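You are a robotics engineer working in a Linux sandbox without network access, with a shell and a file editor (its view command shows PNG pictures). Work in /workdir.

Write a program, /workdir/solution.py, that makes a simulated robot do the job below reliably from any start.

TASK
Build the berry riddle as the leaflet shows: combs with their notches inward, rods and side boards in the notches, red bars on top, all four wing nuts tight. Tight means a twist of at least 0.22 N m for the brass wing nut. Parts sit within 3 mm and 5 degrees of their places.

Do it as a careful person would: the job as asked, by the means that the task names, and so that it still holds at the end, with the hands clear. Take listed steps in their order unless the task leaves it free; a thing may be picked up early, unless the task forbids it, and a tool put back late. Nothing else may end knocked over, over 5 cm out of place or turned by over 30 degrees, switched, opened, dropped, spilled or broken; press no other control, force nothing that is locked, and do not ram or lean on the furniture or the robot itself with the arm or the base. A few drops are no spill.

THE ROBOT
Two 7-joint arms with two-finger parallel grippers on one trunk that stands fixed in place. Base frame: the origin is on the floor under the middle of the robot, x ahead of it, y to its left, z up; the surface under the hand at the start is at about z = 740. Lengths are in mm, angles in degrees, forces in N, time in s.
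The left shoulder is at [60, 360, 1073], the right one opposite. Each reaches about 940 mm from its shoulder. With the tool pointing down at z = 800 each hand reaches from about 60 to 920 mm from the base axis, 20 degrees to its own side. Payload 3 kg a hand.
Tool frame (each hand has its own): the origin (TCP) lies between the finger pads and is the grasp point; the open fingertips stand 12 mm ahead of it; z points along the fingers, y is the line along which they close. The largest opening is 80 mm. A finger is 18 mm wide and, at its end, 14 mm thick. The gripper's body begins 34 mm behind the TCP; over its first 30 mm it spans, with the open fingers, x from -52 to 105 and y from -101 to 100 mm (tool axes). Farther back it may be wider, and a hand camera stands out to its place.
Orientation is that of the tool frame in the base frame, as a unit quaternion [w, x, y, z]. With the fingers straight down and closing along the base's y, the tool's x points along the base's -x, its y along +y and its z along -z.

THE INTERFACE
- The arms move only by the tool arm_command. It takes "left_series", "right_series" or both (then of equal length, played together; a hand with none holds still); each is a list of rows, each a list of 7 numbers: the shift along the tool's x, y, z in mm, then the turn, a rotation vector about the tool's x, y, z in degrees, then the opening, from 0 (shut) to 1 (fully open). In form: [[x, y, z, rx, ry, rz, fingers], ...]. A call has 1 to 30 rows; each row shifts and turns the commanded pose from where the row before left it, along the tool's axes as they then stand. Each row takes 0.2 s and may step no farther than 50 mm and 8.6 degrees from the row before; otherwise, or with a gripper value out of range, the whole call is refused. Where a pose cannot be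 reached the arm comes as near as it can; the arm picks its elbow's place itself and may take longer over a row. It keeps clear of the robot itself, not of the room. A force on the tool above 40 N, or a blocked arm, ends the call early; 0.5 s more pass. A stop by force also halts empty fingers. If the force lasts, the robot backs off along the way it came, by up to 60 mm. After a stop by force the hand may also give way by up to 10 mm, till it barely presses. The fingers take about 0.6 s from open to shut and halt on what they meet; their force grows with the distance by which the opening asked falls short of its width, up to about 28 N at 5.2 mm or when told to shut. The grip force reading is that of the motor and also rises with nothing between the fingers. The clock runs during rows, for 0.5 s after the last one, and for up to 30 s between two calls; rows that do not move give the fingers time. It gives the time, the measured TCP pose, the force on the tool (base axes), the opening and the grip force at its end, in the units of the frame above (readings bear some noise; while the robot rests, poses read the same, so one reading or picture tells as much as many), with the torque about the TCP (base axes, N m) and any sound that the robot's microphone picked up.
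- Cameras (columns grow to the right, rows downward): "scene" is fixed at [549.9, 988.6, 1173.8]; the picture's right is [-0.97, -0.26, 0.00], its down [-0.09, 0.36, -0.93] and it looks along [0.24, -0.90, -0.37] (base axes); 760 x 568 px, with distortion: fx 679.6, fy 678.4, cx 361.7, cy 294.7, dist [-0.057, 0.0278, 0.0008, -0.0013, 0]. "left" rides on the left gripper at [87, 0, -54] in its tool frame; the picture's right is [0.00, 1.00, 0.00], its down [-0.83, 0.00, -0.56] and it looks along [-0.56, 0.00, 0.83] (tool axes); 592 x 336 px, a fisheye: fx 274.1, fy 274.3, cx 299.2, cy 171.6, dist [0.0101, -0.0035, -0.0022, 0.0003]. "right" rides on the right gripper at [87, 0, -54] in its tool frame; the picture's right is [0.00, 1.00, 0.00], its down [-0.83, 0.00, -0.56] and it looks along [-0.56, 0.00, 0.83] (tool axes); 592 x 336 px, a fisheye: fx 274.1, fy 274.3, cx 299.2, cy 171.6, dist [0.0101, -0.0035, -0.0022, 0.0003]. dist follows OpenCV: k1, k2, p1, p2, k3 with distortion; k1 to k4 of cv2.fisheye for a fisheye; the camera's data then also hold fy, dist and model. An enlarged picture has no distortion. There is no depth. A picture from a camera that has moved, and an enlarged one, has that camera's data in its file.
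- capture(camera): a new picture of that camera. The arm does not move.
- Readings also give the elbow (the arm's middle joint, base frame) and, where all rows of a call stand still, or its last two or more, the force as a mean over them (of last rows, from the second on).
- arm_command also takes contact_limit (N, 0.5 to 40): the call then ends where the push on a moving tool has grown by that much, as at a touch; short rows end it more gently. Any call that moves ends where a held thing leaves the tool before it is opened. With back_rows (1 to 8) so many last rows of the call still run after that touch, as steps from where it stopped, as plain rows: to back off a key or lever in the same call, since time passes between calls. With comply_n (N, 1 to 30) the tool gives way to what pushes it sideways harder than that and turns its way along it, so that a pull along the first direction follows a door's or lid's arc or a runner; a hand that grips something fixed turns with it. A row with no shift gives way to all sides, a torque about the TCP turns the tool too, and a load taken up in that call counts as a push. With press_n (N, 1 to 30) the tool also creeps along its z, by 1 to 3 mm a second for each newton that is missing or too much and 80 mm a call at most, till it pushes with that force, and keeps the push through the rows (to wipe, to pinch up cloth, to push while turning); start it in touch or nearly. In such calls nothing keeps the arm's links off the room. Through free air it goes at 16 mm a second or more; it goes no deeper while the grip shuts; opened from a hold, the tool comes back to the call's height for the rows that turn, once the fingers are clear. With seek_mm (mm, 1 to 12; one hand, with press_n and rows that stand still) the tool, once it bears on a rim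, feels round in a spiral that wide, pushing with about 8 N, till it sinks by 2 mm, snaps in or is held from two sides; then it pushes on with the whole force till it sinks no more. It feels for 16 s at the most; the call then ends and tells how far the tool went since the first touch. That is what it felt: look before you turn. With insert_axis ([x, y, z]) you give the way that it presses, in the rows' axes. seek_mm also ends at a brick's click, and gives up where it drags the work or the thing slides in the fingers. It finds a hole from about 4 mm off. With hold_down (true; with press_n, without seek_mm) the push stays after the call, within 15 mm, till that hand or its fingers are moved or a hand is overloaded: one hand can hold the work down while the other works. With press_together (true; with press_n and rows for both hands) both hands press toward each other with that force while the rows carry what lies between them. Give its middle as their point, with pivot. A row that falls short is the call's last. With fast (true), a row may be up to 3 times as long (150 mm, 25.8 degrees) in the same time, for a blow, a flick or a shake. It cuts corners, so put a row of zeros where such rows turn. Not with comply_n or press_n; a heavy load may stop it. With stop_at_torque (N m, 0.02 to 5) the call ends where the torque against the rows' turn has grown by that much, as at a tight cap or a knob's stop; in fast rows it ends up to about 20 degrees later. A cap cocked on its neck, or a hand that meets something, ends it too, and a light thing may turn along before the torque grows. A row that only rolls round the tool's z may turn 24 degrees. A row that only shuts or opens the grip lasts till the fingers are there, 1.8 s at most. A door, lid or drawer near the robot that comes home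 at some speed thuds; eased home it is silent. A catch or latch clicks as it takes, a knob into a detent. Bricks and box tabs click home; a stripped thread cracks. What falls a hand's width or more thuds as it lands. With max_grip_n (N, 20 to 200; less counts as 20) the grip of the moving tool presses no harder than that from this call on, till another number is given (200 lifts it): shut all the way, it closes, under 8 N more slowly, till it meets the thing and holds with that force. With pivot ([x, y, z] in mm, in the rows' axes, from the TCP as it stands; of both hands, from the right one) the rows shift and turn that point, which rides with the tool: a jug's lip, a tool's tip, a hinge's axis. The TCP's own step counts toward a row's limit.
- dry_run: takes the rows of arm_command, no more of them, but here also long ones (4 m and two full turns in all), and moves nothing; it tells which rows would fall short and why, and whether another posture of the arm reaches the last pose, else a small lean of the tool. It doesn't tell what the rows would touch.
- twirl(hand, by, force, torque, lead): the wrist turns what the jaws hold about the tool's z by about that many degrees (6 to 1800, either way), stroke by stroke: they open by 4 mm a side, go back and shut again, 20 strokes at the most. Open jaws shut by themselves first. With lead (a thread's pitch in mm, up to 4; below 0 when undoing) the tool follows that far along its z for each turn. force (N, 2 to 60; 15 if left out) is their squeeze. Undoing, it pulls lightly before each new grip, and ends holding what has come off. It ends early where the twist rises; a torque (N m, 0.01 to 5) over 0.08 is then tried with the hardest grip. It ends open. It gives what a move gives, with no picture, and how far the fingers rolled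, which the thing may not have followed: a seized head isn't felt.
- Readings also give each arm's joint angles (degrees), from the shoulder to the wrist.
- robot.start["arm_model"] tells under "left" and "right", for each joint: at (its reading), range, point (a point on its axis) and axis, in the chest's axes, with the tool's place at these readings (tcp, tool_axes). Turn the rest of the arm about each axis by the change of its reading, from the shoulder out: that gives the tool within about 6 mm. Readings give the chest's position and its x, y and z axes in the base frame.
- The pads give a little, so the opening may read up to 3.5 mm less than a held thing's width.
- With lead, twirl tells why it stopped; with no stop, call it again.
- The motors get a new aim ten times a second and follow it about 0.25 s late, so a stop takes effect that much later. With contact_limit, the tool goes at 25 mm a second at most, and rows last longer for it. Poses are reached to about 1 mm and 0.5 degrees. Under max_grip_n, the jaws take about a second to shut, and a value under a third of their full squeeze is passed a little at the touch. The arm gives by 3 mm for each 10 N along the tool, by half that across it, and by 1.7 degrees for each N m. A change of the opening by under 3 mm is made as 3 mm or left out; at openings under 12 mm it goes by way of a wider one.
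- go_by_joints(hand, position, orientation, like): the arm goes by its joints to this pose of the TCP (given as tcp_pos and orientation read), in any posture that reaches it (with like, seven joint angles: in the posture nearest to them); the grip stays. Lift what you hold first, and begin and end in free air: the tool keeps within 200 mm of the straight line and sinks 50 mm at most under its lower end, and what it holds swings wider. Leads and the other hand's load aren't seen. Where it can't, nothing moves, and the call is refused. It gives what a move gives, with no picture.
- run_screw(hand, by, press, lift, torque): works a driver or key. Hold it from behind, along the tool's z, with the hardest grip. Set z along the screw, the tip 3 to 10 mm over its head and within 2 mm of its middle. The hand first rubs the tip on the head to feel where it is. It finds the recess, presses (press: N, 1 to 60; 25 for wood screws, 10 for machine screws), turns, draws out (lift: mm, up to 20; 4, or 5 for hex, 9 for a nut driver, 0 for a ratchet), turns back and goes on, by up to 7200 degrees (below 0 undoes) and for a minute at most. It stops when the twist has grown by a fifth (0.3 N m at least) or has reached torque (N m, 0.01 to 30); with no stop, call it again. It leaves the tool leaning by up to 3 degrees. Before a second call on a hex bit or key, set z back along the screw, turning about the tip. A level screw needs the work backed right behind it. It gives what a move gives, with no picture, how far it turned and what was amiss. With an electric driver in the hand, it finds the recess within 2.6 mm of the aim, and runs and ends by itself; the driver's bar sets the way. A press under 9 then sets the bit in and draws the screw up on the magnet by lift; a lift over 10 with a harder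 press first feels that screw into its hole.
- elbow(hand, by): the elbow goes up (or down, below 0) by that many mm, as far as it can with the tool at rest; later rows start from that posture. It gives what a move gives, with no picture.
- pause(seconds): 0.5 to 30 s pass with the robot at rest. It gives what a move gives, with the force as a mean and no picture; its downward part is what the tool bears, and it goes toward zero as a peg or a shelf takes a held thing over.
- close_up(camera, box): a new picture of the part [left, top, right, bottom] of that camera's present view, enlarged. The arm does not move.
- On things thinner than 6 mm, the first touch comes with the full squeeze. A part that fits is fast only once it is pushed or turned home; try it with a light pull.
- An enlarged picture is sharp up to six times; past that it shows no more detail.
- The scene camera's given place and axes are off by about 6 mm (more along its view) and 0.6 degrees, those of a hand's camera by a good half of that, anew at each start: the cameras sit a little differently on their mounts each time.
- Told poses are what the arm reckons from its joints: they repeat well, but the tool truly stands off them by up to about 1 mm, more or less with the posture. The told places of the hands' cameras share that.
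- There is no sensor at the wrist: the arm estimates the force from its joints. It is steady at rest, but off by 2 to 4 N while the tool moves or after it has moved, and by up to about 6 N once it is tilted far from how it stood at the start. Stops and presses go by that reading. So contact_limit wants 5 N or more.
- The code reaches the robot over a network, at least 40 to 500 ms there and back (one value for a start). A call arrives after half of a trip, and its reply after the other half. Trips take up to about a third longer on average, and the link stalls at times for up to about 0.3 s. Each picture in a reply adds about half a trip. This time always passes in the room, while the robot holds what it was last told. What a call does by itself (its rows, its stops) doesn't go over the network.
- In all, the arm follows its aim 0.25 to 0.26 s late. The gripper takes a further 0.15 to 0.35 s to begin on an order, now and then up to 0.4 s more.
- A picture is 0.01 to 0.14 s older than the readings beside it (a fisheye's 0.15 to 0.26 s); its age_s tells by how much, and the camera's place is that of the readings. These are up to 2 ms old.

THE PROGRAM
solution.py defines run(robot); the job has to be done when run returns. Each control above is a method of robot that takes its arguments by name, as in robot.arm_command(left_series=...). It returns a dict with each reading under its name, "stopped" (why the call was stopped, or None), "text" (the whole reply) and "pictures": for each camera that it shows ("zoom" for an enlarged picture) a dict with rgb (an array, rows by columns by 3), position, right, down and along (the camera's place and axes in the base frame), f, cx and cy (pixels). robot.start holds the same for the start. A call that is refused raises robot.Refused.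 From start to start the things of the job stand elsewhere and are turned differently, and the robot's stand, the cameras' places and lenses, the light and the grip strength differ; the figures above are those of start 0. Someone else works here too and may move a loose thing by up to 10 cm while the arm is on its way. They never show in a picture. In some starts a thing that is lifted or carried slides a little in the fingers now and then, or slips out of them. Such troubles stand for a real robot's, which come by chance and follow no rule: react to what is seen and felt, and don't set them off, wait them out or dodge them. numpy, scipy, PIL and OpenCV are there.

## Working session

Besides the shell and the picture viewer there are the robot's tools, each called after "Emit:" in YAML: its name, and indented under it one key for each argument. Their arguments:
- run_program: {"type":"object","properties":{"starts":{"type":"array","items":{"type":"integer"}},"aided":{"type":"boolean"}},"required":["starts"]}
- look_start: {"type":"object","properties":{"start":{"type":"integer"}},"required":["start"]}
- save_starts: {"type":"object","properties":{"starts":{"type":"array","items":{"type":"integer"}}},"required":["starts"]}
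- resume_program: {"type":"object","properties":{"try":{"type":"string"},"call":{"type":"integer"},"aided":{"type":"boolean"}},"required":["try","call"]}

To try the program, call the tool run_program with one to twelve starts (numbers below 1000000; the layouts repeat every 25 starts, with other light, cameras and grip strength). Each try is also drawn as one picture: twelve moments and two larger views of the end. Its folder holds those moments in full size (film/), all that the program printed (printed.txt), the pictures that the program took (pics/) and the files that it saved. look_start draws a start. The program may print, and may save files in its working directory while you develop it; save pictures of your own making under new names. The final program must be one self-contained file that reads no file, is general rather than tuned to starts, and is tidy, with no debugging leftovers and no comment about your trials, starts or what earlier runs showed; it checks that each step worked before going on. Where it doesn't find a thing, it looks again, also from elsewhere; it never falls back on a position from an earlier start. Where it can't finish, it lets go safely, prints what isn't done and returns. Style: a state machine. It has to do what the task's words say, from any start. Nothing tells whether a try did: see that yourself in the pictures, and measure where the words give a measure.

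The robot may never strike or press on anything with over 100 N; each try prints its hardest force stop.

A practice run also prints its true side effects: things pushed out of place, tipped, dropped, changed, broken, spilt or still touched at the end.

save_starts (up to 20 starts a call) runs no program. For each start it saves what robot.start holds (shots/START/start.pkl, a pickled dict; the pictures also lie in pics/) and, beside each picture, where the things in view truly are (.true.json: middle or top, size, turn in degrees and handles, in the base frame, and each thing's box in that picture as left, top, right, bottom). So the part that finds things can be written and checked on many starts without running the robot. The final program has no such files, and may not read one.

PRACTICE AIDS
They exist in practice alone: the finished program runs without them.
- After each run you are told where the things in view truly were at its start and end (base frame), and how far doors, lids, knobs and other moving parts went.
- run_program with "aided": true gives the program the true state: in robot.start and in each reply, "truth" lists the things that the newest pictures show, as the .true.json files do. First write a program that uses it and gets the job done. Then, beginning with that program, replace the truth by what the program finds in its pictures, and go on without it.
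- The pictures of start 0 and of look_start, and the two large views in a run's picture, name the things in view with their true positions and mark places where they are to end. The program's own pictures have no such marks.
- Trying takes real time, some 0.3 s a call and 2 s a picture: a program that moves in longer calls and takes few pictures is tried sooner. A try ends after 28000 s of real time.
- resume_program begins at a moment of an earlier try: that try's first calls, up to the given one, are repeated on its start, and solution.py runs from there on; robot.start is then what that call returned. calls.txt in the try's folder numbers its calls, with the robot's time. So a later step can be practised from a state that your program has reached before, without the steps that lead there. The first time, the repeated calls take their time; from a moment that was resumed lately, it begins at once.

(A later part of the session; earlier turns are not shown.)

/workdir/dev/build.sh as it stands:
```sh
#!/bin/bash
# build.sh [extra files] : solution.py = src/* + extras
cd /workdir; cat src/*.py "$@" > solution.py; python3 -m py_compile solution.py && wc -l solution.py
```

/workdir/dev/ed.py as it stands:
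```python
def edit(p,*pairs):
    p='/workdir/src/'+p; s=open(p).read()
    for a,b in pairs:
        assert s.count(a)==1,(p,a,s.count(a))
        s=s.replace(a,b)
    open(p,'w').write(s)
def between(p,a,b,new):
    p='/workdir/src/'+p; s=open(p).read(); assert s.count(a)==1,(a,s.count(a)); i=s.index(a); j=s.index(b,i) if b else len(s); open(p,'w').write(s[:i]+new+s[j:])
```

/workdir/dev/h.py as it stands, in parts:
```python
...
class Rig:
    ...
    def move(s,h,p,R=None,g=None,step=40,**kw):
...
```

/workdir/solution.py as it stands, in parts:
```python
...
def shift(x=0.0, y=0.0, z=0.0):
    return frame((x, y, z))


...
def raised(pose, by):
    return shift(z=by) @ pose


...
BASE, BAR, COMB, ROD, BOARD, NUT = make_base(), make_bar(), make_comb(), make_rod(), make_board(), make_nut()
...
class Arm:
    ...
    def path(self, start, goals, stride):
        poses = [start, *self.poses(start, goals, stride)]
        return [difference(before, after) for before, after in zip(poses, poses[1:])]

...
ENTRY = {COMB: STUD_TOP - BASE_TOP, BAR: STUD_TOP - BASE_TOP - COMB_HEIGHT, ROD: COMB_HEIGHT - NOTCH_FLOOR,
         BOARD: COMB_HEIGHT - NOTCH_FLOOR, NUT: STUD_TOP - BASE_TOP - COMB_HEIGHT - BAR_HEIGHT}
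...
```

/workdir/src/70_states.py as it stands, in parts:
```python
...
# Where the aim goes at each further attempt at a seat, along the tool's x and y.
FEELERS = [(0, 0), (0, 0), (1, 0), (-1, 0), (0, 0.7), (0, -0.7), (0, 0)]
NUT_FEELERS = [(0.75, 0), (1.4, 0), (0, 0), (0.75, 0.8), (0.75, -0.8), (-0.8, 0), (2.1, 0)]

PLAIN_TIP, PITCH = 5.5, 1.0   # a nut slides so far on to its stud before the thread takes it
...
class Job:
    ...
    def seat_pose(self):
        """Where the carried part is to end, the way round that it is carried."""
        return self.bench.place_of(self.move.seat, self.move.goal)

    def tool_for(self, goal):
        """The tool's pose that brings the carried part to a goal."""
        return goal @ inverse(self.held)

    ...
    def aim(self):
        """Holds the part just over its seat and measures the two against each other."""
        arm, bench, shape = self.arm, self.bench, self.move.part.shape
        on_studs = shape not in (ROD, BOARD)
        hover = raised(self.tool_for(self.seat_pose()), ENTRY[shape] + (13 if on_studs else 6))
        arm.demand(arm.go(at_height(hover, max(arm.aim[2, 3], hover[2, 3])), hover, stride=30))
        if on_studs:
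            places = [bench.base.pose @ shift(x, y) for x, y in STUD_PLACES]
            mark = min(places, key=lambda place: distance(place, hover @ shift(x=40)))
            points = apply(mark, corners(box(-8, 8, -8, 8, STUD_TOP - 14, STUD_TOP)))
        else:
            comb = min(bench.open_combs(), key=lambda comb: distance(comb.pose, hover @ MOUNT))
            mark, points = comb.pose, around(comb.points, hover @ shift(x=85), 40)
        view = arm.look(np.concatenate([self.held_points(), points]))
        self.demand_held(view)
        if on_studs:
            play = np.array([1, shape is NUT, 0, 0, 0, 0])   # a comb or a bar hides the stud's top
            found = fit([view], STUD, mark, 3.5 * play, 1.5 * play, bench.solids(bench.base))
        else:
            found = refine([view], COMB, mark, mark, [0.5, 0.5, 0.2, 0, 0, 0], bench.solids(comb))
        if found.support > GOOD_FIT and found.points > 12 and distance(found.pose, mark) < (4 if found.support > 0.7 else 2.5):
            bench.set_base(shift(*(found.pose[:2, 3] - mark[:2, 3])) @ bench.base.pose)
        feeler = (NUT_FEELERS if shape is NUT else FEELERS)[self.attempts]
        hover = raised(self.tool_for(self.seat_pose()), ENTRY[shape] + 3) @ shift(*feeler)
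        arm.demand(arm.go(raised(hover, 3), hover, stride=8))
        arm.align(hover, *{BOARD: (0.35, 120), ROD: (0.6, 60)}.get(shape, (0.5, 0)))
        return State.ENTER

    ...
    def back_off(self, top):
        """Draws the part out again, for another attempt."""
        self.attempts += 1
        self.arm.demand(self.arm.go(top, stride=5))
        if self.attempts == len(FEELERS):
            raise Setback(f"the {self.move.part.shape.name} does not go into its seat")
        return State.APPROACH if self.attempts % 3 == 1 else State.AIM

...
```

```bash
cd /workdir; cat > /tmp/e.py <<'EOF'
import sys; sys.path.insert(0,'dev')
from ed import edit
edit('70_states.py',
('''FEELERS = [(0, 0), (0, 0), (1, 0), (-1, 0), (0, 0.7), (0, -0.7), (0, 0)]
NUT_FEELERS = [(0.75, 0), (1.4, 0), (0, 0), (0.75, 0.8), (0.75, -0.8), (-0.8, 0), (2.1, 0)]
''','''FEELERS = dict.fromkeys((COMB, ROD, BOARD, BAR), [(0, 0), (0, 0), (1, 0), (-1, 0), (0, 0.7), (0, -0.7), (0, 0)])
FEELERS[NUT] = [(0.75, 0), (1.4, 0), (0, 0), (0.75, 0.8), (0.75, -0.8), (-0.8, 0), (2.1, 0),
                (-0.4, 0.9), (-0.4, -0.9), (-1.6, 0), (0.75, 1.6), (0.75, -1.6)]
'''),
('''        feeler = (NUT_FEELERS if shape is NUT else FEELERS)[self.attempts]
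        hover = raised(self.tool_for(self.seat_pose()), ENTRY[shape] + 3) @ shift(*feeler)
''','''        hover = raised(self.tool_for(self.seat_pose()), ENTRY[shape] + 3) @ shift(*FEELERS[shape][self.attempts])
'''),
('''        if self.attempts == len(FEELERS):
''','''        if self.attempts == len(FEELERS[self.move.part.shape]):
'''))
EOF
python3 /tmp/e.py; dev/build.sh; grep -n "FEELERS\|self.attempts" solution.py; rm -rf old/src_ctx10b; cp -r src old/src_ctx10b; cp solution.py old/solution_ctx10b.py
```

```text
2401 solution.py
1746:FEELERS = dict.fromkeys((COMB, ROD, BOARD, BAR), [(0, 0), (0, 0), (1, 0), (-1, 0), (0, 0.7), (0, -0.7), (0, 0)])
1747:FEELERS[NUT] = [(0.75, 0), (1.4, 0), (0, 0), (0.75, 0.8), (0.75, -0.8), (-0.8, 0), (2.1, 0),
1767:        self.attempts = 0         # at the present seat
2137:        self.origin, self.attempts = move.part.pose, 0
2173:            self.attempts += 1
2174:            if self.attempts % 2:
2218:        hover = raised(self.tool_for(self.seat_pose()), ENTRY[shape] + 3) @ shift(*FEELERS[shape][self.attempts])
2237:        self.attempts += 1
2239:        if self.attempts == len(FEELERS[self.move.part.shape]):
2241:        return State.APPROACH if self.attempts % 3 == 1 else State.AIM
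2254:            self.set_outward(1.3 + 0.3 * self.attempts)
2370:        self.unsure, self.attempts = True, 0
```

Emit:
run_program:
  starts: [123,124,125,126,127,128,129,130,131,132,133,134]
  aided: false

```text
start 123: the program ran to its end; ended at 1324 s after 747 calls; force stops 0; side effects: none; picture: runs/039_start123/film.png
truly, at the start (base frame, mm): riddle base middle [801.0, -6.0, 785.0], turned -91.0 degrees; birch rod middle [784.0, 479.0, 746.0], turned -2.0 degrees; birch rod middle [770.0, 388.0, 758.0], turned 0.0 degrees; birch rod middle [770.0, 347.0, 758.0], turned 0.0 degrees; birch rod middle [770.0, 304.0, 758.0], turned 0.0 degrees; birch rod middle [770.0, 263.0, 758.0], turned 0.0 degrees; birch rod middle [770.0, 222.0, 758.0], turned 0.0 degrees; birch rod middle [770.0, 183.0, 758.0], turned 0.0 degrees; notched comb middle [811.0, -191.0, 750.0], turned -94.0 degrees; side board middle [651.0, -58.0, 759.0], turned -91.0 degrees; clamp bar middle [878.0, -301.0, 753.0], turned -94.0 degrees; notched comb middle [796.0, -245.0, 750.0], turned 91.0 degrees; side board middle [678.0, -22.0, 759.0], turned -90.0 degrees; clamp bar middle [863.0, -366.0, 753.0], turned -89.0 degrees; brass wing nut middle [646.0, -221.0, 750.0], turned -24.0 degrees; brass wing nut middle [722.0, -318.0, 750.0], turned -14.0 degrees
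truly, at the end (base frame, mm): riddle base middle [677.0, -1.0, 785.0], turned -90.0 degrees; birch rod middle [729.0, 0.0, 786.0], turned -91.0 degrees; birch rod middle [695.0, 0.0, 786.0], turned -91.0 degrees; birch rod middle [661.0, 0.0, 786.0], turned -91.0 degrees; birch rod middle [627.0, 0.0, 786.0], turned -91.0 degrees; birch rod middle [712.0, 0.0, 786.0], turned -90.0 degrees; birch rod middle [678.0, 0.0, 786.0], turned -90.0 degrees; birch rod middle [644.0, 0.0, 786.0], turned 90.0 degrees; notched comb middle [677.0, -119.0, 782.0], turned -90.0 degrees; side board middle [744.0, -1.0, 799.0], turned -91.0 degrees; clamp bar middle [678.0, 118.0, 805.0], turned -91.0 degrees; notched comb middle [679.0, 118.0, 782.0], turned 90.0 degrees; side board middle [612.0, -2.0, 799.0], turned -91.0 degrees; clamp bar middle [676.0, -120.0, 805.0], turned -90.0 degrees; brass wing nut middle [761.0, 117.0, 828.0], turned 51.0 degrees; brass wing nut middle [759.0, -119.0, 828.0], turned -41.0 degrees
A nut is tight, at 0.45 N m.
A nut is tight, at 0.62 N m.
A nut is tight, at 0.45 N m.
A nut is tight, at 0.63 N m.

start 124: the program ran to its end; ended at 2314 s after 1071 calls; force stops 0; side effects: none; picture: runs/039_start124/film.png
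truly, at the start (base frame, mm): riddle base middle [842.0, -17.0, 785.0], turned -89.0 degrees; birch rod middle [802.0, 481.0, 746.0], turned -11.0 degrees; birch rod middle [770.0, 388.0, 758.0], turned 0.0 degrees; birch rod middle [770.0, 347.0, 758.0], turned 0.0 degrees; birch rod middle [770.0, 304.0, 758.0], turned 0.0 degrees; birch rod middle [785.0, 263.0, 758.0], turned 0.0 degrees; birch rod middle [770.0, 222.0, 758.0], turned 0.0 degrees; birch rod middle [770.0, 183.0, 758.0], turned 0.0 degrees; notched comb middle [808.0, -181.0, 750.0], turned -91.0 degrees; side board middle [636.0, 16.0, 759.0], turned -84.0 degrees; clamp bar middle [886.0, -296.0, 753.0], turned -81.0 degrees; notched comb middle [833.0, -236.0, 750.0], turned 89.0 degrees; side board middle [699.0, -29.0, 759.0], turned -97.0 degrees; clamp bar middle [817.0, -397.0, 753.0], turned -69.0 degrees; brass wing nut middle [628.0, -204.0, 750.0], turned -8.0 degrees; brass wing nut middle [632.0, -159.0, 750.0], turned 18.0 degrees
truly, at the end (base frame, mm): riddle base middle [682.0, -2.0, 785.0], turned -91.0 degrees; birch rod middle [733.0, -2.0, 786.0], turned -90.0 degrees; birch rod middle [699.0, -2.0, 786.0], turned -91.0 degrees; birch rod middle [665.0, -1.0, 786.0], turned -91.0 degrees; birch rod middle [631.0, 0.0, 786.0], turned -91.0 degrees; birch rod middle [716.0, -2.0, 786.0], turned -91.0 degrees; birch rod middle [682.0, -2.0, 786.0], turned 89.0 degrees; birch rod middle [648.0, -1.0, 786.0], turned -91.0 degrees; notched comb middle [681.0, -120.0, 782.0], turned -91.0 degrees; side board middle [748.0, -1.0, 799.0], turned -91.0 degrees; clamp bar middle [683.0, 117.0, 805.0], turned -91.0 degrees; notched comb middle [683.0, 117.0, 782.0], turned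 89.0 degrees; side board middle [616.0, 0.0, 799.0], turned -90.0 degrees; clamp bar middle [681.0, -121.0, 805.0], turned -91.0 degrees; brass wing nut middle [764.0, -120.0, 828.0], turned -51.0 degrees; brass wing nut middle [766.0, 116.0, 828.0], turned 14.0 degrees
PICK: the board lies otherwise than it seemed to
PARK: the board met something over the table
PARK: the board met something over the table
PARK: the board met something over the table
PARK: the board met something over the table
PARK: the board met something over the table
PARK: the board met something over the table
PARK: the board met something over the table
PARK: the board met something over the table
PARK: the board met something over the table
PARK: the board met something over the table
PICK: a board has been moved
PICK: a board has been moved
no way is found to fetch the next part
A nut is tight, at 0.63 N m.
A nut is tight, at 0.59 N m.
A nut is tight, at 0.57 N m.
A nut is tight, at 0.48 N m.

start 125: the program ran to its end; ended at 1522 s after 772 calls; force stops 0; side effects: none; picture: runs/039_start125/film.png
truly, at the start (base frame, mm): riddle base middle [838.0, -4.0, 785.0], turned -72.0 degrees; birch rod middle [825.0, 480.0, 746.0], turned -19.0 degrees; birch rod middle [770.0, 388.0, 758.0], turned 0.0 degrees; birch rod middle [770.0, 347.0, 758.0], turned 0.0 degrees; birch rod middle [770.0, 304.0, 758.0], turned 0.0 degrees; birch rod middle [770.0, 263.0, 758.0], turned 0.0 degrees; birch rod middle [770.0, 222.0, 758.0], turned 0.0 degrees; birch rod middle [770.0, 183.0, 758.0], turned 0.0 degrees; notched comb middle [800.0, -193.0, 750.0], turned -86.0 degrees; side board middle [631.0, 22.0, 759.0], turned -79.0 degrees; clamp bar middle [815.0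, -286.0, 753.0], turned -90.0 degrees; notched comb middle [820.0, -241.0, 750.0], turned 90.0 degrees; side board middle [678.0, -30.0, 759.0], turned -90.0 degrees; clamp bar middle [878.0, -379.0, 753.0], turned -55.0 degrees; brass wing nut middle [609.0, -181.0, 750.0], turned -18.0 degrees; brass wing nut middle [659.0, -246.0, 750.0], turned -3.0 degrees
truly, at the end (base frame, mm): riddle base middle [683.0, -2.0, 785.0], turned -90.0 degrees; birch rod middle [735.0, -2.0, 786.0], turned -90.0 degrees; birch rod middle [701.0, -1.0, 786.0], turned -90.0 degrees; birch rod middle [667.0, -1.0, 786.0], turned -90.0 degrees; birch rod middle [633.0, -1.0, 786.0], turned -90.0 degrees; birch rod middle [718.0, -2.0, 786.0], turned -90.0 degrees; birch rod middle [684.0, -1.0, 786.0], turned -90.0 degrees; birch rod middle [650.0, -2.0, 786.0], turned -90.0 degrees; notched comb middle [683.0, -121.0, 782.0], turned -90.0 degrees; side board middle [618.0, -1.0, 799.0], turned -90.0 degrees; clamp bar middle [683.0, -120.0, 805.0], turned -90.0 degrees; notched comb middle [684.0, 117.0, 782.0], turned 90.0 degrees; side board middle [750.0, -2.0, 799.0], turned -90.0 degrees; clamp bar middle [683.0, 117.0, 805.0], turned -90.0 degrees; brass wing nut middle [600.0, 116.0, 828.0], turned 45.0 degrees; brass wing nut middle [765.0, -120.0, 828.0], turned -43.0 degrees
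PICK: the part has slipped out of the left hand
A nut is tight, at 0.39 N m.
A nut is tight, at 0.38 N m.
A nut is tight, at 0.44 N m.
A nut is tight, at 0.43 N m.

start 126: the program ran to its end; ended at 1509 s after 809 calls; force stops 0; side effects: none; picture: runs/039_start126/film.png
truly, at the start (base frame, mm): riddle base middle [831.0, 17.0, 785.0], turned -97.0 degrees; birch rod middle [763.0, 466.0, 746.0], turned -3.0 degrees; birch rod middle [778.0, 388.0, 758.0], turned 0.0 degrees; birch rod middle [770.0, 347.0, 758.0], turned 0.0 degrees; birch rod middle [770.0, 304.0, 758.0], turned 0.0 degrees; birch rod middle [770.0, 263.0, 758.0], turned 0.0 degrees; birch rod middle [770.0, 222.0, 758.0], turned 0.0 degrees; birch rod middle [770.0, 183.0, 758.0], turned 0.0 degrees; notched comb middle [806.0, -191.0, 750.0], turned -90.0 degrees; side board middle [614.0, -93.0, 759.0], turned -90.0 degrees; clamp bar middle [814.0, -298.0, 753.0], turned -88.0 degrees; notched comb middle [818.0, -247.0, 750.0], turned 88.0 degrees; side board middle [666.0, -36.0, 759.0], turned -79.0 degrees; clamp bar middle [875.0, -398.0, 753.0], turned -69.0 degrees; brass wing nut middle [654.0, -222.0, 750.0], turned 1.0 degrees; brass wing nut middle [655.0, -266.0, 750.0], turned 0.0 degrees
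truly, at the end (base frame, mm): riddle base middle [679.0, 0.0, 785.0], turned -90.0 degrees; birch rod middle [729.0, 1.0, 786.0], turned -90.0 degrees; birch rod middle [696.0, 1.0, 786.0], turned -90.0 degrees; birch rod middle [661.0, -1.0, 786.0], turned -90.0 degrees; birch rod middle [628.0, 0.0, 786.0], turned -90.0 degrees; birch rod middle [712.0, 0.0, 786.0], turned -90.0 degrees; birch rod middle [644.0, -1.0, 786.0], turned 90.0 degrees; birch rod middle [678.0, 0.0, 786.0], turned 90.0 degrees; notched comb middle [678.0, -119.0, 782.0], turned -90.0 degrees; side board middle [745.0, 0.0, 799.0], turned -90.0 degrees; clamp bar middle [679.0, 119.0, 805.0], turned 90.0 degrees; notched comb middle [678.0, 119.0, 782.0], turned 90.0 degrees; side board middle [613.0, 0.0, 799.0], turned -90.0 degrees; clamp bar middle [680.0, -119.0, 805.0], turned -90.0 degrees; brass wing nut middle [762.0, 118.0, 828.0], turned 179.0 degrees; brass wing nut middle [596.0, 118.0, 828.0], turned -15.0 degrees
PICK: the comb is not where it was
A nut is tight, at 0.74 N m.
A nut is tight, at 0.37 N m.
A nut is tight, at 0.64 N m.
A nut is tight, at 0.59 N m.

start 127: the program ran to its end; ended at 3624 s after 1395 calls; force stops 0; side effects: none; picture: runs/039_start127/film.png
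truly, at the start (base frame, mm): riddle base middle [854.0, -14.0, 785.0], turned -81.0 degrees; birch rod middle [770.0, 429.0, 758.0], turned 0.0 degrees; birch rod middle [770.0, 388.0, 758.0], turned 0.0 degrees; birch rod middle [770.0, 347.0, 758.0], turned 0.0 degrees; birch rod middle [770.0, 304.0, 758.0], turned 0.0 degrees; birch rod middle [770.0, 263.0, 758.0], turned 0.0 degrees; birch rod middle [770.0, 222.0, 758.0], turned 0.0 degrees; birch rod middle [770.0, 183.0, 758.0], turned 0.0 degrees; notched comb middle [811.0, -201.0, 750.0], turned -90.0 degrees; side board middle [635.0, -56.0, 759.0], turned -98.0 degrees; clamp bar middle [812.0, -296.0, 753.0], turned -89.0 degrees; notched comb middle [813.0, -244.0, 750.0], turned 92.0 degrees; side board middle [687.0, -2.0, 759.0], turned -87.0 degrees; clamp bar middle [855.0, -398.0, 753.0], turned -68.0 degrees; brass wing nut middle [667.0, -227.0, 750.0], turned -4.0 degrees; brass wing nut middle [659.0, -282.0, 750.0], turned -6.0 degrees
truly, at the end (base frame, mm): riddle base middle [677.0, -1.0, 785.0], turned -91.0 degrees; birch rod middle [727.0, -1.0, 786.0], turned -91.0 degrees; birch rod middle [694.0, -1.0, 786.0], turned -91.0 degrees; birch rod middle [660.0, -1.0, 786.0], turned -91.0 degrees; birch rod middle [626.0, 0.0, 786.0], turned -91.0 degrees; birch rod middle [711.0, -1.0, 786.0], turned -91.0 degrees; birch rod middle [676.0, -1.0, 786.0], turned 89.0 degrees; birch rod middle [643.0, 0.0, 786.0], turned 89.0 degrees; notched comb middle [675.0, -120.0, 782.0], turned -91.0 degrees; side board middle [743.0, -2.0, 799.0], turned -91.0 degrees; clamp bar middle [675.0, -120.0, 805.0], turned -91.0 degrees; notched comb middle [679.0, 118.0, 782.0], turned 89.0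 degrees; side board middle [611.0, 0.0, 799.0], turned -91.0 degrees; clamp bar middle [679.0, 118.0, 805.0], turned -91.0 degrees; brass wing nut middle [759.0, -120.0, 828.0], turned -114.0 degrees; brass wing nut middle [596.0, 118.0, 828.0], turned -8.0 degrees
PARK: the part has slipped out of the right hand
PICK: the fingers did not shut on the board
PICK: the part has slipped out of the left hand
PICK: the part has slipped out of the left hand
PICK: the part has slipped out of the left hand
no way is found to fetch the next part
no way is found to fetch the next part
no way is found to fetch the next part
no way is found to fetch the next part
A nut is tight, at 0.49 N m.
A nut is tight, at 0.70 N m.
Not done: a nut is not in its place.
A nut is tight, at 0.47 N m.

start 128: the program ran to its end; ended at 1621 s after 746 calls; force stops 0; side effects: none; picture: runs/039_start128/film.png
truly, at the start (base frame, mm): riddle base middle [868.0, 9.0, 785.0], turned -96.0 degrees; birch rod middle [752.0, 464.0, 746.0], turned 8.0 degrees; birch rod middle [770.0, 388.0, 758.0], turned 0.0 degrees; birch rod middle [770.0, 347.0, 758.0], turned 0.0 degrees; birch rod middle [770.0, 304.0, 758.0], turned 0.0 degrees; birch rod middle [776.0, 264.0, 758.0], turned 0.0 degrees; birch rod middle [770.0, 222.0, 758.0], turned 0.0 degrees; birch rod middle [770.0, 183.0, 758.0], turned 0.0 degrees; notched comb middle [844.0, -183.0, 750.0], turned -89.0 degrees; side board middle [612.0, -29.0, 759.0], turned -96.0 degrees; clamp bar middle [890.0, -309.0, 753.0], turned -88.0 degrees; notched comb middle [844.0, -233.0, 750.0], turned 87.0 degrees; side board middle [673.0, 1.0, 759.0], turned -78.0 degrees; clamp bar middle [828.0, -395.0, 753.0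], turned -83.0 degrees; brass wing nut middle [683.0, -174.0, 750.0], turned 15.0 degrees; brass wing nut middle [652.0, -262.0, 750.0], turned 23.0 degrees
truly, at the end (base frame, mm): riddle base middle [680.0, 0.0, 785.0], turned -90.0 degrees; birch rod middle [697.0, -1.0, 786.0], turned -89.0 degrees; birch rod middle [732.0, 0.0, 786.0], turned -89.0 degrees; birch rod middle [663.0, -1.0, 786.0], turned -89.0 degrees; birch rod middle [630.0, -1.0, 786.0], turned -89.0 degrees; birch rod middle [714.0, -1.0, 786.0], turned -90.0 degrees; birch rod middle [681.0, 0.0, 786.0], turned -89.0 degrees; birch rod middle [647.0, -1.0, 786.0], turned -89.0 degrees; notched comb middle [681.0, -119.0, 782.0], turned -90.0 degrees; side board middle [747.0, 1.0, 799.0], turned -90.0 degrees; clamp bar middle [680.0, 119.0, 805.0], turned -90.0 degrees; notched comb middle [680.0, 119.0, 782.0], turned 90.0 degrees; side board middle [615.0, -1.0, 799.0], turned -90.0 degrees; clamp bar middle [682.0, -119.0, 805.0], turned -90.0 degrees; brass wing nut middle [596.0, 118.0, 828.0], turned 51.0 degrees; brass wing nut middle [598.0, -118.0, 828.0], turned -14.0 degrees
A nut is tight, at 0.42 N m.
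A nut is tight, at 0.53 N m.
A nut is tight, at 0.52 N m.
A nut is tight, at 0.40 N m.

start 129: the program ran to its end; ended at 1534 s after 822 calls; force stops 0; side effects: none; picture: runs/039_start129/film.png
truly, at the start (base frame, mm): riddle base middle [838.0, -14.0, 785.0], turned -89.0 degrees; birch rod middle [770.0, 429.0, 758.0], turned 0.0 degrees; birch rod middle [770.0, 388.0, 758.0], turned 0.0 degrees; birch rod middle [770.0, 347.0, 758.0], turned 0.0 degrees; birch rod middle [770.0, 304.0, 758.0], turned 0.0 degrees; birch rod middle [770.0, 263.0, 758.0], turned 0.0 degrees; birch rod middle [770.0, 222.0, 758.0], turned 0.0 degrees; birch rod middle [770.0, 183.0, 758.0], turned 0.0 degrees; notched comb middle [839.0, -190.0, 750.0], turned -84.0 degrees; side board middle [614.0, -60.0, 759.0], turned -81.0 degrees; clamp bar middle [795.0, -299.0, 753.0], turned -97.0 degrees; notched comb middle [820.0, -241.0, 750.0], turned 90.0 degrees; side board middle [683.0, 20.0, 759.0], turned -99.0 degrees; clamp bar middle [941.0, -378.0, 753.0], turned -103.0 degrees; brass wing nut middle [705.0, -193.0, 750.0], turned -23.0 degrees; brass wing nut middle [627.0, -267.0, 750.0], turned 19.0 degrees
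truly, at the end (base frame, mm): riddle base middle [680.0, 0.0, 785.0], turned -91.0 degrees; birch rod middle [731.0, 0.0, 786.0], turned -91.0 degrees; birch rod middle [697.0, 0.0, 786.0], turned -91.0 degrees; birch rod middle [663.0, 0.0, 786.0], turned -91.0 degrees; birch rod middle [629.0, 0.0, 786.0], turned -91.0 degrees; birch rod middle [714.0, -1.0, 786.0], turned -91.0 degrees; birch rod middle [680.0, -1.0, 786.0], turned -91.0 degrees; birch rod middle [646.0, 0.0, 786.0], turned -91.0 degrees; notched comb middle [678.0, -119.0, 782.0], turned -91.0 degrees; side board middle [614.0, 0.0, 799.0], turned -91.0 degrees; clamp bar middle [678.0, -119.0, 805.0], turned -91.0 degrees; notched comb middle [682.0, 119.0, 782.0], turned 89.0 degrees; side board middle [746.0, 0.0, 799.0], turned -91.0 degrees; clamp bar middle [682.0, 118.0, 805.0], turned -91.0 degrees; brass wing nut middle [764.0, 117.0, 828.0], turned 23.0 degrees; brass wing nut middle [596.0, -117.0, 828.0], turned -13.0 degrees
PICK: the comb is not where it was
PICK: the part has slipped out of the right hand
A nut is tight, at 0.48 N m.
A nut is tight, at 0.46 N m.
A nut is tight, at 0.36 N m.
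A nut is tight, at 0.45 N m.

start 130: the program ran to its end; ended at 1524 s after 782 calls; force stops 0; side effects: none; picture: runs/039_start130/film.png
truly, at the start (base frame, mm): riddle base middle [854.0, -3.0, 785.0], turned -101.0 degrees; birch rod middle [757.0, 474.0, 746.0], turned 13.0 degrees; birch rod middle [770.0, 388.0, 758.0], turned 0.0 degrees; birch rod middle [770.0, 347.0, 758.0], turned 0.0 degrees; birch rod middle [763.0, 306.0, 758.0], turned 0.0 degrees; birch rod middle [770.0, 263.0, 758.0], turned 0.0 degrees; birch rod middle [770.0, 222.0, 758.0], turned 0.0 degrees; birch rod middle [770.0, 183.0, 758.0], turned 0.0 degrees; notched comb middle [818.0, -188.0, 750.0], turned -92.0 degrees; side board middle [623.0, -46.0, 759.0], turned -98.0 degrees; clamp bar middle [846.0, -292.0, 753.0], turned -85.0 degrees; notched comb middle [833.0, -239.0, 750.0], turned 92.0 degrees; side board middle [680.0, 13.0, 759.0], turned -90.0 degrees; clamp bar middle [834.0, -364.0, 753.0], turned -98.0 degrees; brass wing nut middle [628.0, -226.0, 750.0], turned 18.0 degrees; brass wing nut middle [634.0, -276.0, 750.0], turned -2.0 degrees
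truly, at the end (base frame, mm): riddle base middle [680.0, 0.0, 785.0], turned -90.0 degrees; birch rod middle [663.0, 0.0, 786.0], turned -90.0 degrees; birch rod middle [731.0, 0.0, 786.0], turned -90.0 degrees; birch rod middle [696.0, 1.0, 786.0], turned -90.0 degrees; birch rod middle [629.0, 0.0, 786.0], turned -90.0 degrees; birch rod middle [714.0, 0.0, 786.0], turned -90.0 degrees; birch rod middle [679.0, 0.0, 786.0], turned -90.0 degrees; birch rod middle [646.0, 0.0, 786.0], turned -90.0 degrees; notched comb middle [679.0, -119.0, 782.0], turned -90.0 degrees; side board middle [746.0, 0.0, 799.0], turned -90.0 degrees; clamp bar middle [681.0, 119.0, 805.0], turned -90.0 degrees; notched comb middle [680.0, 119.0, 782.0], turned 90.0 degrees; side board middle [614.0, 0.0, 799.0], turned -90.0 degrees; clamp bar middle [681.0, -119.0, 805.0], turned -90.0 degrees; brass wing nut middle [763.0, 118.0, 828.0], turned -160.0 degrees; brass wing nut middle [597.0, 118.0, 828.0], turned -7.0 degrees
PICK: the part has slipped out of the left hand
APPROACH: the part has slipped out of the right hand
A nut is tight, at 0.56 N m.
A nut is tight, at 0.51 N m.
A nut is tight, at 0.45 N m.
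A nut is tight, at 0.54 N m.

start 131: the program ran to its end; ended at 1731 s after 794 calls; force stops 0; side effects: none; picture: runs/039_start131/film.png
truly, at the start (base frame, mm): riddle base middle [854.0, -8.0, 785.0], turned -91.0 degrees; birch rod middle [798.0, 481.0, 746.0], turned -5.0 degrees; birch rod middle [770.0, 388.0, 758.0], turned 0.0 degrees; birch rod middle [770.0, 347.0, 758.0], turned 0.0 degrees; birch rod middle [770.0, 304.0, 758.0], turned 0.0 degrees; birch rod middle [770.0, 263.0, 758.0], turned 0.0 degrees; birch rod middle [770.0, 222.0, 758.0], turned 0.0 degrees; birch rod middle [770.0, 183.0, 758.0], turned 0.0 degrees; notched comb middle [839.0, -194.0, 750.0], turned -90.0 degrees; side board middle [707.0, -60.0, 759.0], turned -90.0 degrees; clamp bar middle [808.0, -306.0, 753.0], turned -95.0 degrees; notched comb middle [852.0, -245.0, 750.0], turned 91.0 degrees; side board middle [633.0, 19.0, 759.0], turned -86.0 degrees; clamp bar middle [889.0, -396.0, 753.0], turned -72.0 degrees; brass wing nut middle [642.0, -221.0, 750.0], turned 23.0 degrees; brass wing nut middle [705.0, -211.0, 750.0], turned 9.0 degrees
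truly, at the end (base frame, mm): riddle base middle [678.0, -2.0, 785.0], turned -90.0 degrees; birch rod middle [730.0, -2.0, 786.0], turned -90.0 degrees; birch rod middle [696.0, -2.0, 786.0], turned -90.0 degrees; birch rod middle [662.0, -1.0, 786.0], turned -90.0 degrees; birch rod middle [628.0, -1.0, 786.0], turned -90.0 degrees; birch rod middle [713.0, -2.0, 786.0], turned -90.0 degrees; birch rod middle [679.0, -1.0, 786.0], turned 90.0 degrees; birch rod middle [645.0, -1.0, 786.0], turned 90.0 degrees; notched comb middle [679.0, -121.0, 782.0], turned -90.0 degrees; side board middle [745.0, -2.0, 799.0], turned -90.0 degrees; clamp bar middle [679.0, -120.0, 805.0], turned -90.0 degrees; notched comb middle [679.0, 117.0, 782.0], turned 90.0 degrees; side board middle [613.0, -1.0, 799.0], turned -90.0 degrees; clamp bar middle [678.0, 117.0, 805.0], turned -90.0 degrees; brass wing nut middle [761.0, -120.0, 828.0], turned 23.0 degrees; brass wing nut middle [762.0, 116.0, 828.0], turned -32.0 degrees
PICK: the part has slipped out of the left hand
PARK: the part has slipped out of the right hand
A nut is tight, at 0.41 N m.
A nut is tight, at 0.47 N m.
A nut is tight, at 0.39 N m.
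A nut is tight, at 0.73 N m.

start 132: the program ran to its end; ended at 1389 s after 770 calls; force stops 0; side effects: none; picture: runs/039_start132/film.png
truly, at the start (base frame, mm): riddle base middle [846.0, -14.0, 785.0], turned -87.0 degrees; birch rod middle [773.0, 470.0, 746.0], turned 6.0 degrees; birch rod middle [770.0, 388.0, 758.0], turned 0.0 degrees; birch rod middle [770.0, 347.0, 758.0], turned 0.0 degrees; birch rod middle [770.0, 304.0, 758.0], turned 0.0 degrees; birch rod middle [781.0, 264.0, 758.0], turned 0.0 degrees; birch rod middle [770.0, 222.0, 758.0], turned 0.0 degrees; birch rod middle [770.0, 183.0, 758.0], turned 0.0 degrees; notched comb middle [814.0, -201.0, 750.0], turned -90.0 degrees; side board middle [607.0, -27.0, 759.0], turned -84.0 degrees; clamp bar middle [854.0, -302.0, 753.0], turned -89.0 degrees; notched comb middle [813.0, -255.0, 750.0], turned 91.0 degrees; side board middle [708.0, -32.0, 759.0], turned -92.0 degrees; clamp bar middle [845.0, -371.0, 753.0], turned -93.0 degrees; brass wing nut middle [678.0, -208.0, 750.0], turned -8.0 degrees; brass wing nut middle [673.0, -273.0, 750.0], turned 22.0 degrees
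truly, at the end (base frame, mm): riddle base middle [682.0, -5.0, 785.0], turned -90.0 degrees; birch rod middle [732.0, -7.0, 786.0], turned -90.0 degrees; birch rod middle [699.0, -6.0, 786.0], turned -90.0 degrees; birch rod middle [665.0, -6.0, 786.0], turned -90.0 degrees; birch rod middle [630.0, -6.0, 786.0], turned -90.0 degrees; birch rod middle [716.0, -6.0, 786.0], turned -90.0 degrees; birch rod middle [682.0, -7.0, 786.0], turned -90.0 degrees; birch rod middle [648.0, -6.0, 786.0], turned -90.0 degrees; notched comb middle [681.0, -124.0, 782.0], turned -90.0 degrees; side board middle [748.0, -5.0, 799.0], turned -90.0 degrees; clamp bar middle [684.0, 113.0, 805.0], turned -90.0 degrees; notched comb middle [682.0, 113.0, 782.0], turned 90.0 degrees; side board middle [616.0, -5.0, 799.0], turned -90.0 degrees; clamp bar middle [683.0, -124.0, 805.0], turned -90.0 degrees; brass wing nut middle [599.0, 113.0, 828.0], turned 55.0 degrees; brass wing nut middle [765.0, -124.0, 828.0], turned -22.0 degrees
PICK: the comb is not where it was
A nut is tight, at 0.62 N m.
A nut is tight, at 0.61 N m.
A nut is tight, at 0.56 N m.
A nut is tight, at 0.35 N m.

start 133: the program ran to its end; ended at 1494 s after 741 calls; force stops 0; side effects: none; picture: runs/039_start133/film.png
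truly, at the start (base frame, mm): riddle base middle [834.0, -7.0, 785.0], turned -83.0 degrees; birch rod middle [772.0, 466.0, 746.0], turned -7.0 degrees; birch rod middle [770.0, 388.0, 758.0], turned 0.0 degrees; birch rod middle [770.0, 347.0, 758.0], turned 0.0 degrees; birch rod middle [770.0, 304.0, 758.0], turned 0.0 degrees; birch rod middle [781.0, 263.0, 758.0], turned 0.0 degrees; birch rod middle [770.0, 222.0, 758.0], turned 0.0 degrees; birch rod middle [770.0, 183.0, 758.0], turned 0.0 degrees; notched comb middle [836.0, -191.0, 750.0], turned -93.0 degrees; side board middle [618.0, -33.0, 759.0], turned -97.0 degrees; clamp bar middle [812.0, -283.0, 753.0], turned -89.0 degrees; notched comb middle [820.0, -241.0, 750.0], turned 90.0 degrees; side board middle [680.0, -38.0, 759.0], turned -94.0 degrees; clamp bar middle [889.0, -335.0, 753.0], turned -86.0 degrees; brass wing nut middle [686.0, -196.0, 750.0], turned 32.0 degrees; brass wing nut middle [655.0, -272.0, 750.0], turned 19.0 degrees
truly, at the end (base frame, mm): riddle base middle [682.0, -2.0, 785.0], turned -91.0 degrees; birch rod middle [733.0, -2.0, 786.0], turned -91.0 degrees; birch rod middle [699.0, -2.0, 786.0], turned -91.0 degrees; birch rod middle [665.0, -2.0, 786.0], turned -91.0 degrees; birch rod middle [632.0, -2.0, 786.0], turned -91.0 degrees; birch rod middle [716.0, -3.0, 786.0], turned -91.0 degrees; birch rod middle [682.0, -2.0, 786.0], turned -91.0 degrees; birch rod middle [648.0, -2.0, 786.0], turned -91.0 degrees; notched comb middle [680.0, -121.0, 782.0], turned -91.0 degrees; side board middle [616.0, -3.0, 799.0], turned -91.0 degrees; clamp bar middle [680.0, -121.0, 805.0], turned -91.0 degrees; notched comb middle [684.0, 117.0, 782.0], turned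 89.0 degrees; side board middle [748.0, -4.0, 799.0], turned -91.0 degrees; clamp bar middle [684.0, 116.0, 805.0], turned -91.0 degrees; brass wing nut middle [766.0, 115.0, 828.0], turned 3.0 degrees; brass wing nut middle [600.0, 117.0, 828.0], turned 12.0 degrees
A nut is tight, at 0.37 N m.
A nut is tight, at 0.58 N m.
A nut is tight, at 0.60 N m.
A nut is tight, at 0.53 N m.

start 134: the program ran to its end; ended at 1506 s after 766 calls; force stops 0; side effects: none; picture: runs/039_start134/film.png
truly, at the start (base frame, mm): riddle base middle [801.0, -12.0, 785.0], turned -87.0 degrees; birch rod middle [797.0, 475.0, 746.0], turned -2.0 degrees; birch rod middle [770.0, 388.0, 758.0], turned 0.0 degrees; birch rod middle [770.0, 347.0, 758.0], turned 0.0 degrees; birch rod middle [770.0, 304.0, 758.0], turned 0.0 degrees; birch rod middle [770.0, 263.0, 758.0], turned 0.0 degrees; birch rod middle [770.0, 222.0, 758.0], turned 0.0 degrees; birch rod middle [770.0, 183.0, 758.0], turned 0.0 degrees; notched comb middle [849.0, -183.0, 750.0], turned -85.0 degrees; side board middle [613.0, -117.0, 759.0], turned -88.0 degrees; clamp bar middle [857.0, -295.0, 753.0], turned -84.0 degrees; notched comb middle [820.0, -241.0, 750.0], turned 90.0 degrees; side board middle [648.0, -26.0, 759.0], turned -91.0 degrees; clamp bar middle [807.0, -379.0, 753.0], turned -105.0 degrees; brass wing nut middle [657.0, -210.0, 750.0], turned -4.0 degrees; brass wing nut middle [676.0, -252.0, 750.0], turned -13.0 degrees
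truly, at the end (base frame, mm): riddle base middle [682.0, -3.0, 785.0], turned -91.0 degrees; birch rod middle [734.0, -4.0, 786.0], turned -90.0 degrees; birch rod middle [699.0, -5.0, 786.0], turned -91.0 degrees; birch rod middle [666.0, -4.0, 786.0], turned -90.0 degrees; birch rod middle [632.0, -3.0, 786.0], turned -90.0 degrees; birch rod middle [717.0, -4.0, 786.0], turned -91.0 degrees; birch rod middle [683.0, -4.0, 786.0], turned -90.0 degrees; birch rod middle [649.0, -4.0, 786.0], turned -90.0 degrees; notched comb middle [682.0, -122.0, 782.0], turned -91.0 degrees; side board middle [617.0, -2.0, 799.0], turned -90.0 degrees; clamp bar middle [683.0, 116.0, 805.0], turned -91.0 degrees; notched comb middle [683.0, 116.0, 782.0], turned 89.0 degrees; side board middle [749.0, -4.0, 799.0], turned -91.0 degrees; clamp bar middle [681.0, -122.0, 805.0], turned -91.0 degrees; brass wing nut middle [766.0, 114.0, 828.0], turned -175.0 degrees; brass wing nut middle [764.0, -122.0, 828.0], turned -40.0 degrees
PICK: the rod is not where it was
A nut is tight, at 0.50 N m.
A nut is tight, at 0.53 N m.
A nut is tight, at 0.64 N m.
A nut is tight, at 0.78 N m.
```

```bash
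cd /workdir; cmp solution.py old/solution_ctx10b.py && echo same; for s in 124 127; do ls runs/039_start$s/pics | wc -l; done
```

```text
same
594
948
```

View /workdir/runs/039_start127/film.png

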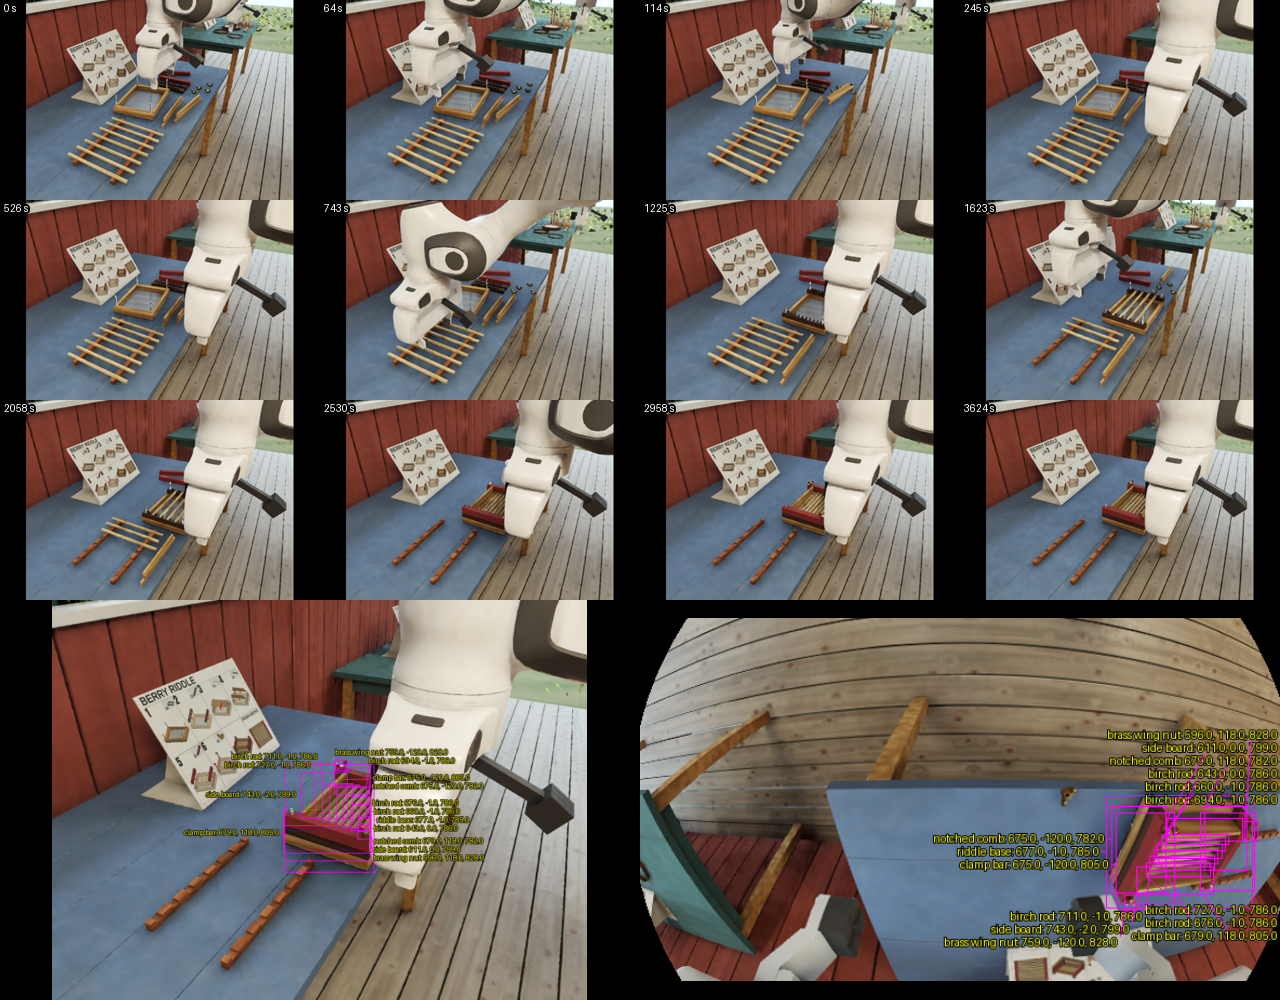

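View /workdir/runs/039_start124/film.png

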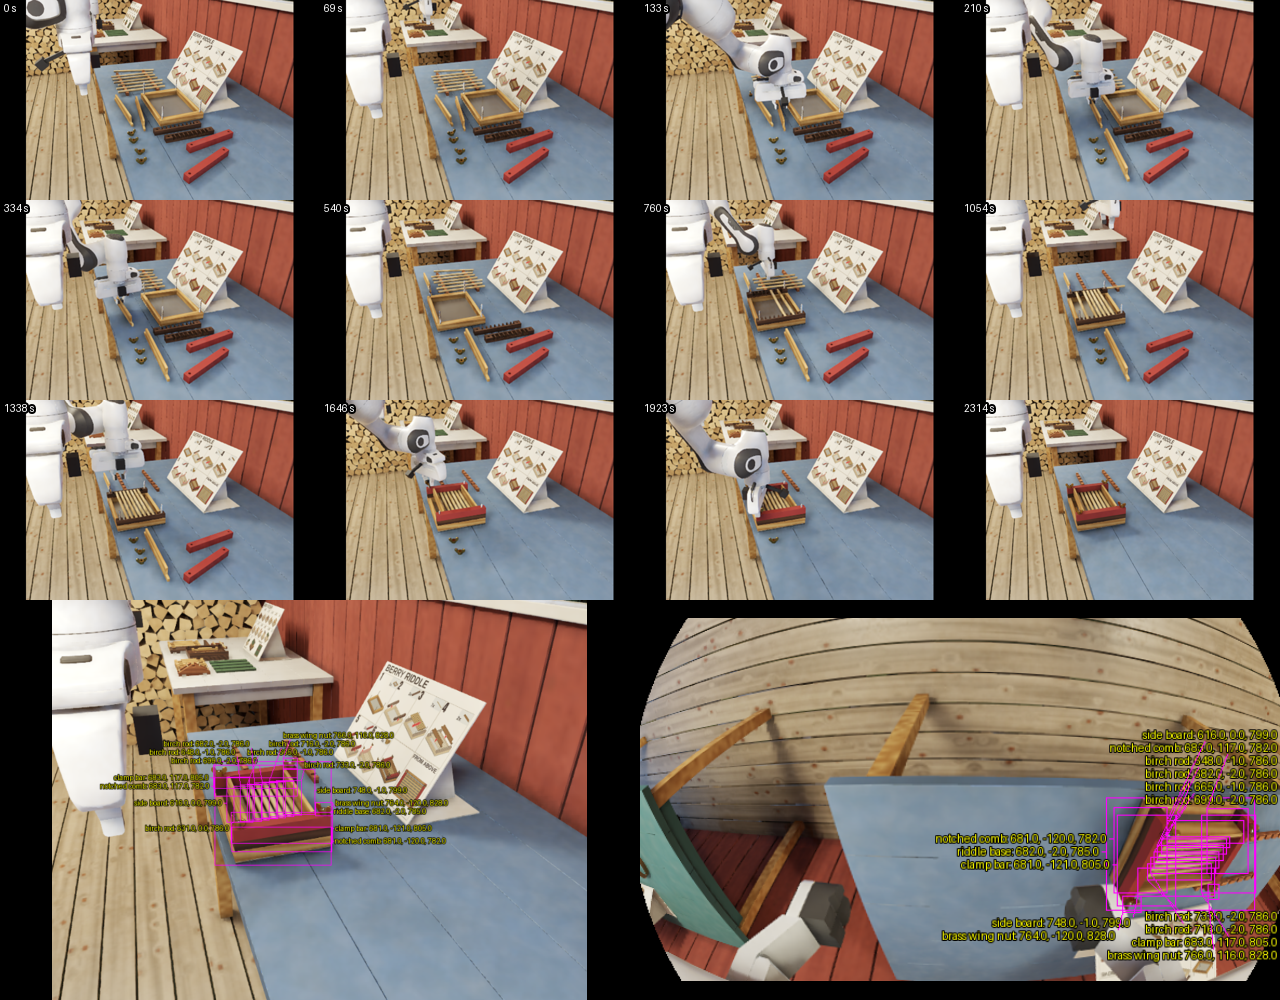

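```bash
cd /workdir && cmp solution.py old/solution_ctx10b.py && wc -l solution.py src/*.py && ls runs | tail -20 && cat runs/039_start127/printed.txt
```

```text
  2401 solution.py
    16 src/00_head.py
   131 src/10_geometry.py
   215 src/20_shapes.py
   251 src/30_vision.py
   277 src/40_survey.py
   113 src/45_search.py
   216 src/50_arm.py
   492 src/60_plan.py
   690 src/70_states.py
  4802 total
038_start115
038_start116
038_start117
038_start118
038_start119
038_start120
038_start121
038_start122
039_start123
039_start124
039_start125
039_start126
039_start127
039_start128
039_start129
039_start130
039_start131
039_start132
039_start133
039_start134
PARK: the part has slipped out of the right hand
PICK: the fingers did not shut on the board
PICK: the part has slipped out of the left hand
PICK: the part has slipped out of the left hand
PICK: the part has slipped out of the left hand
no way is found to fetch the next part
no way is found to fetch the next part
no way is found to fetch the next part
no way is found to fetch the next part
A nut is tight, at 0.49 N m.
A nut is tight, at 0.70 N m.
Not done: a nut is not in its place.
A nut is tight, at 0.47 N m.
```

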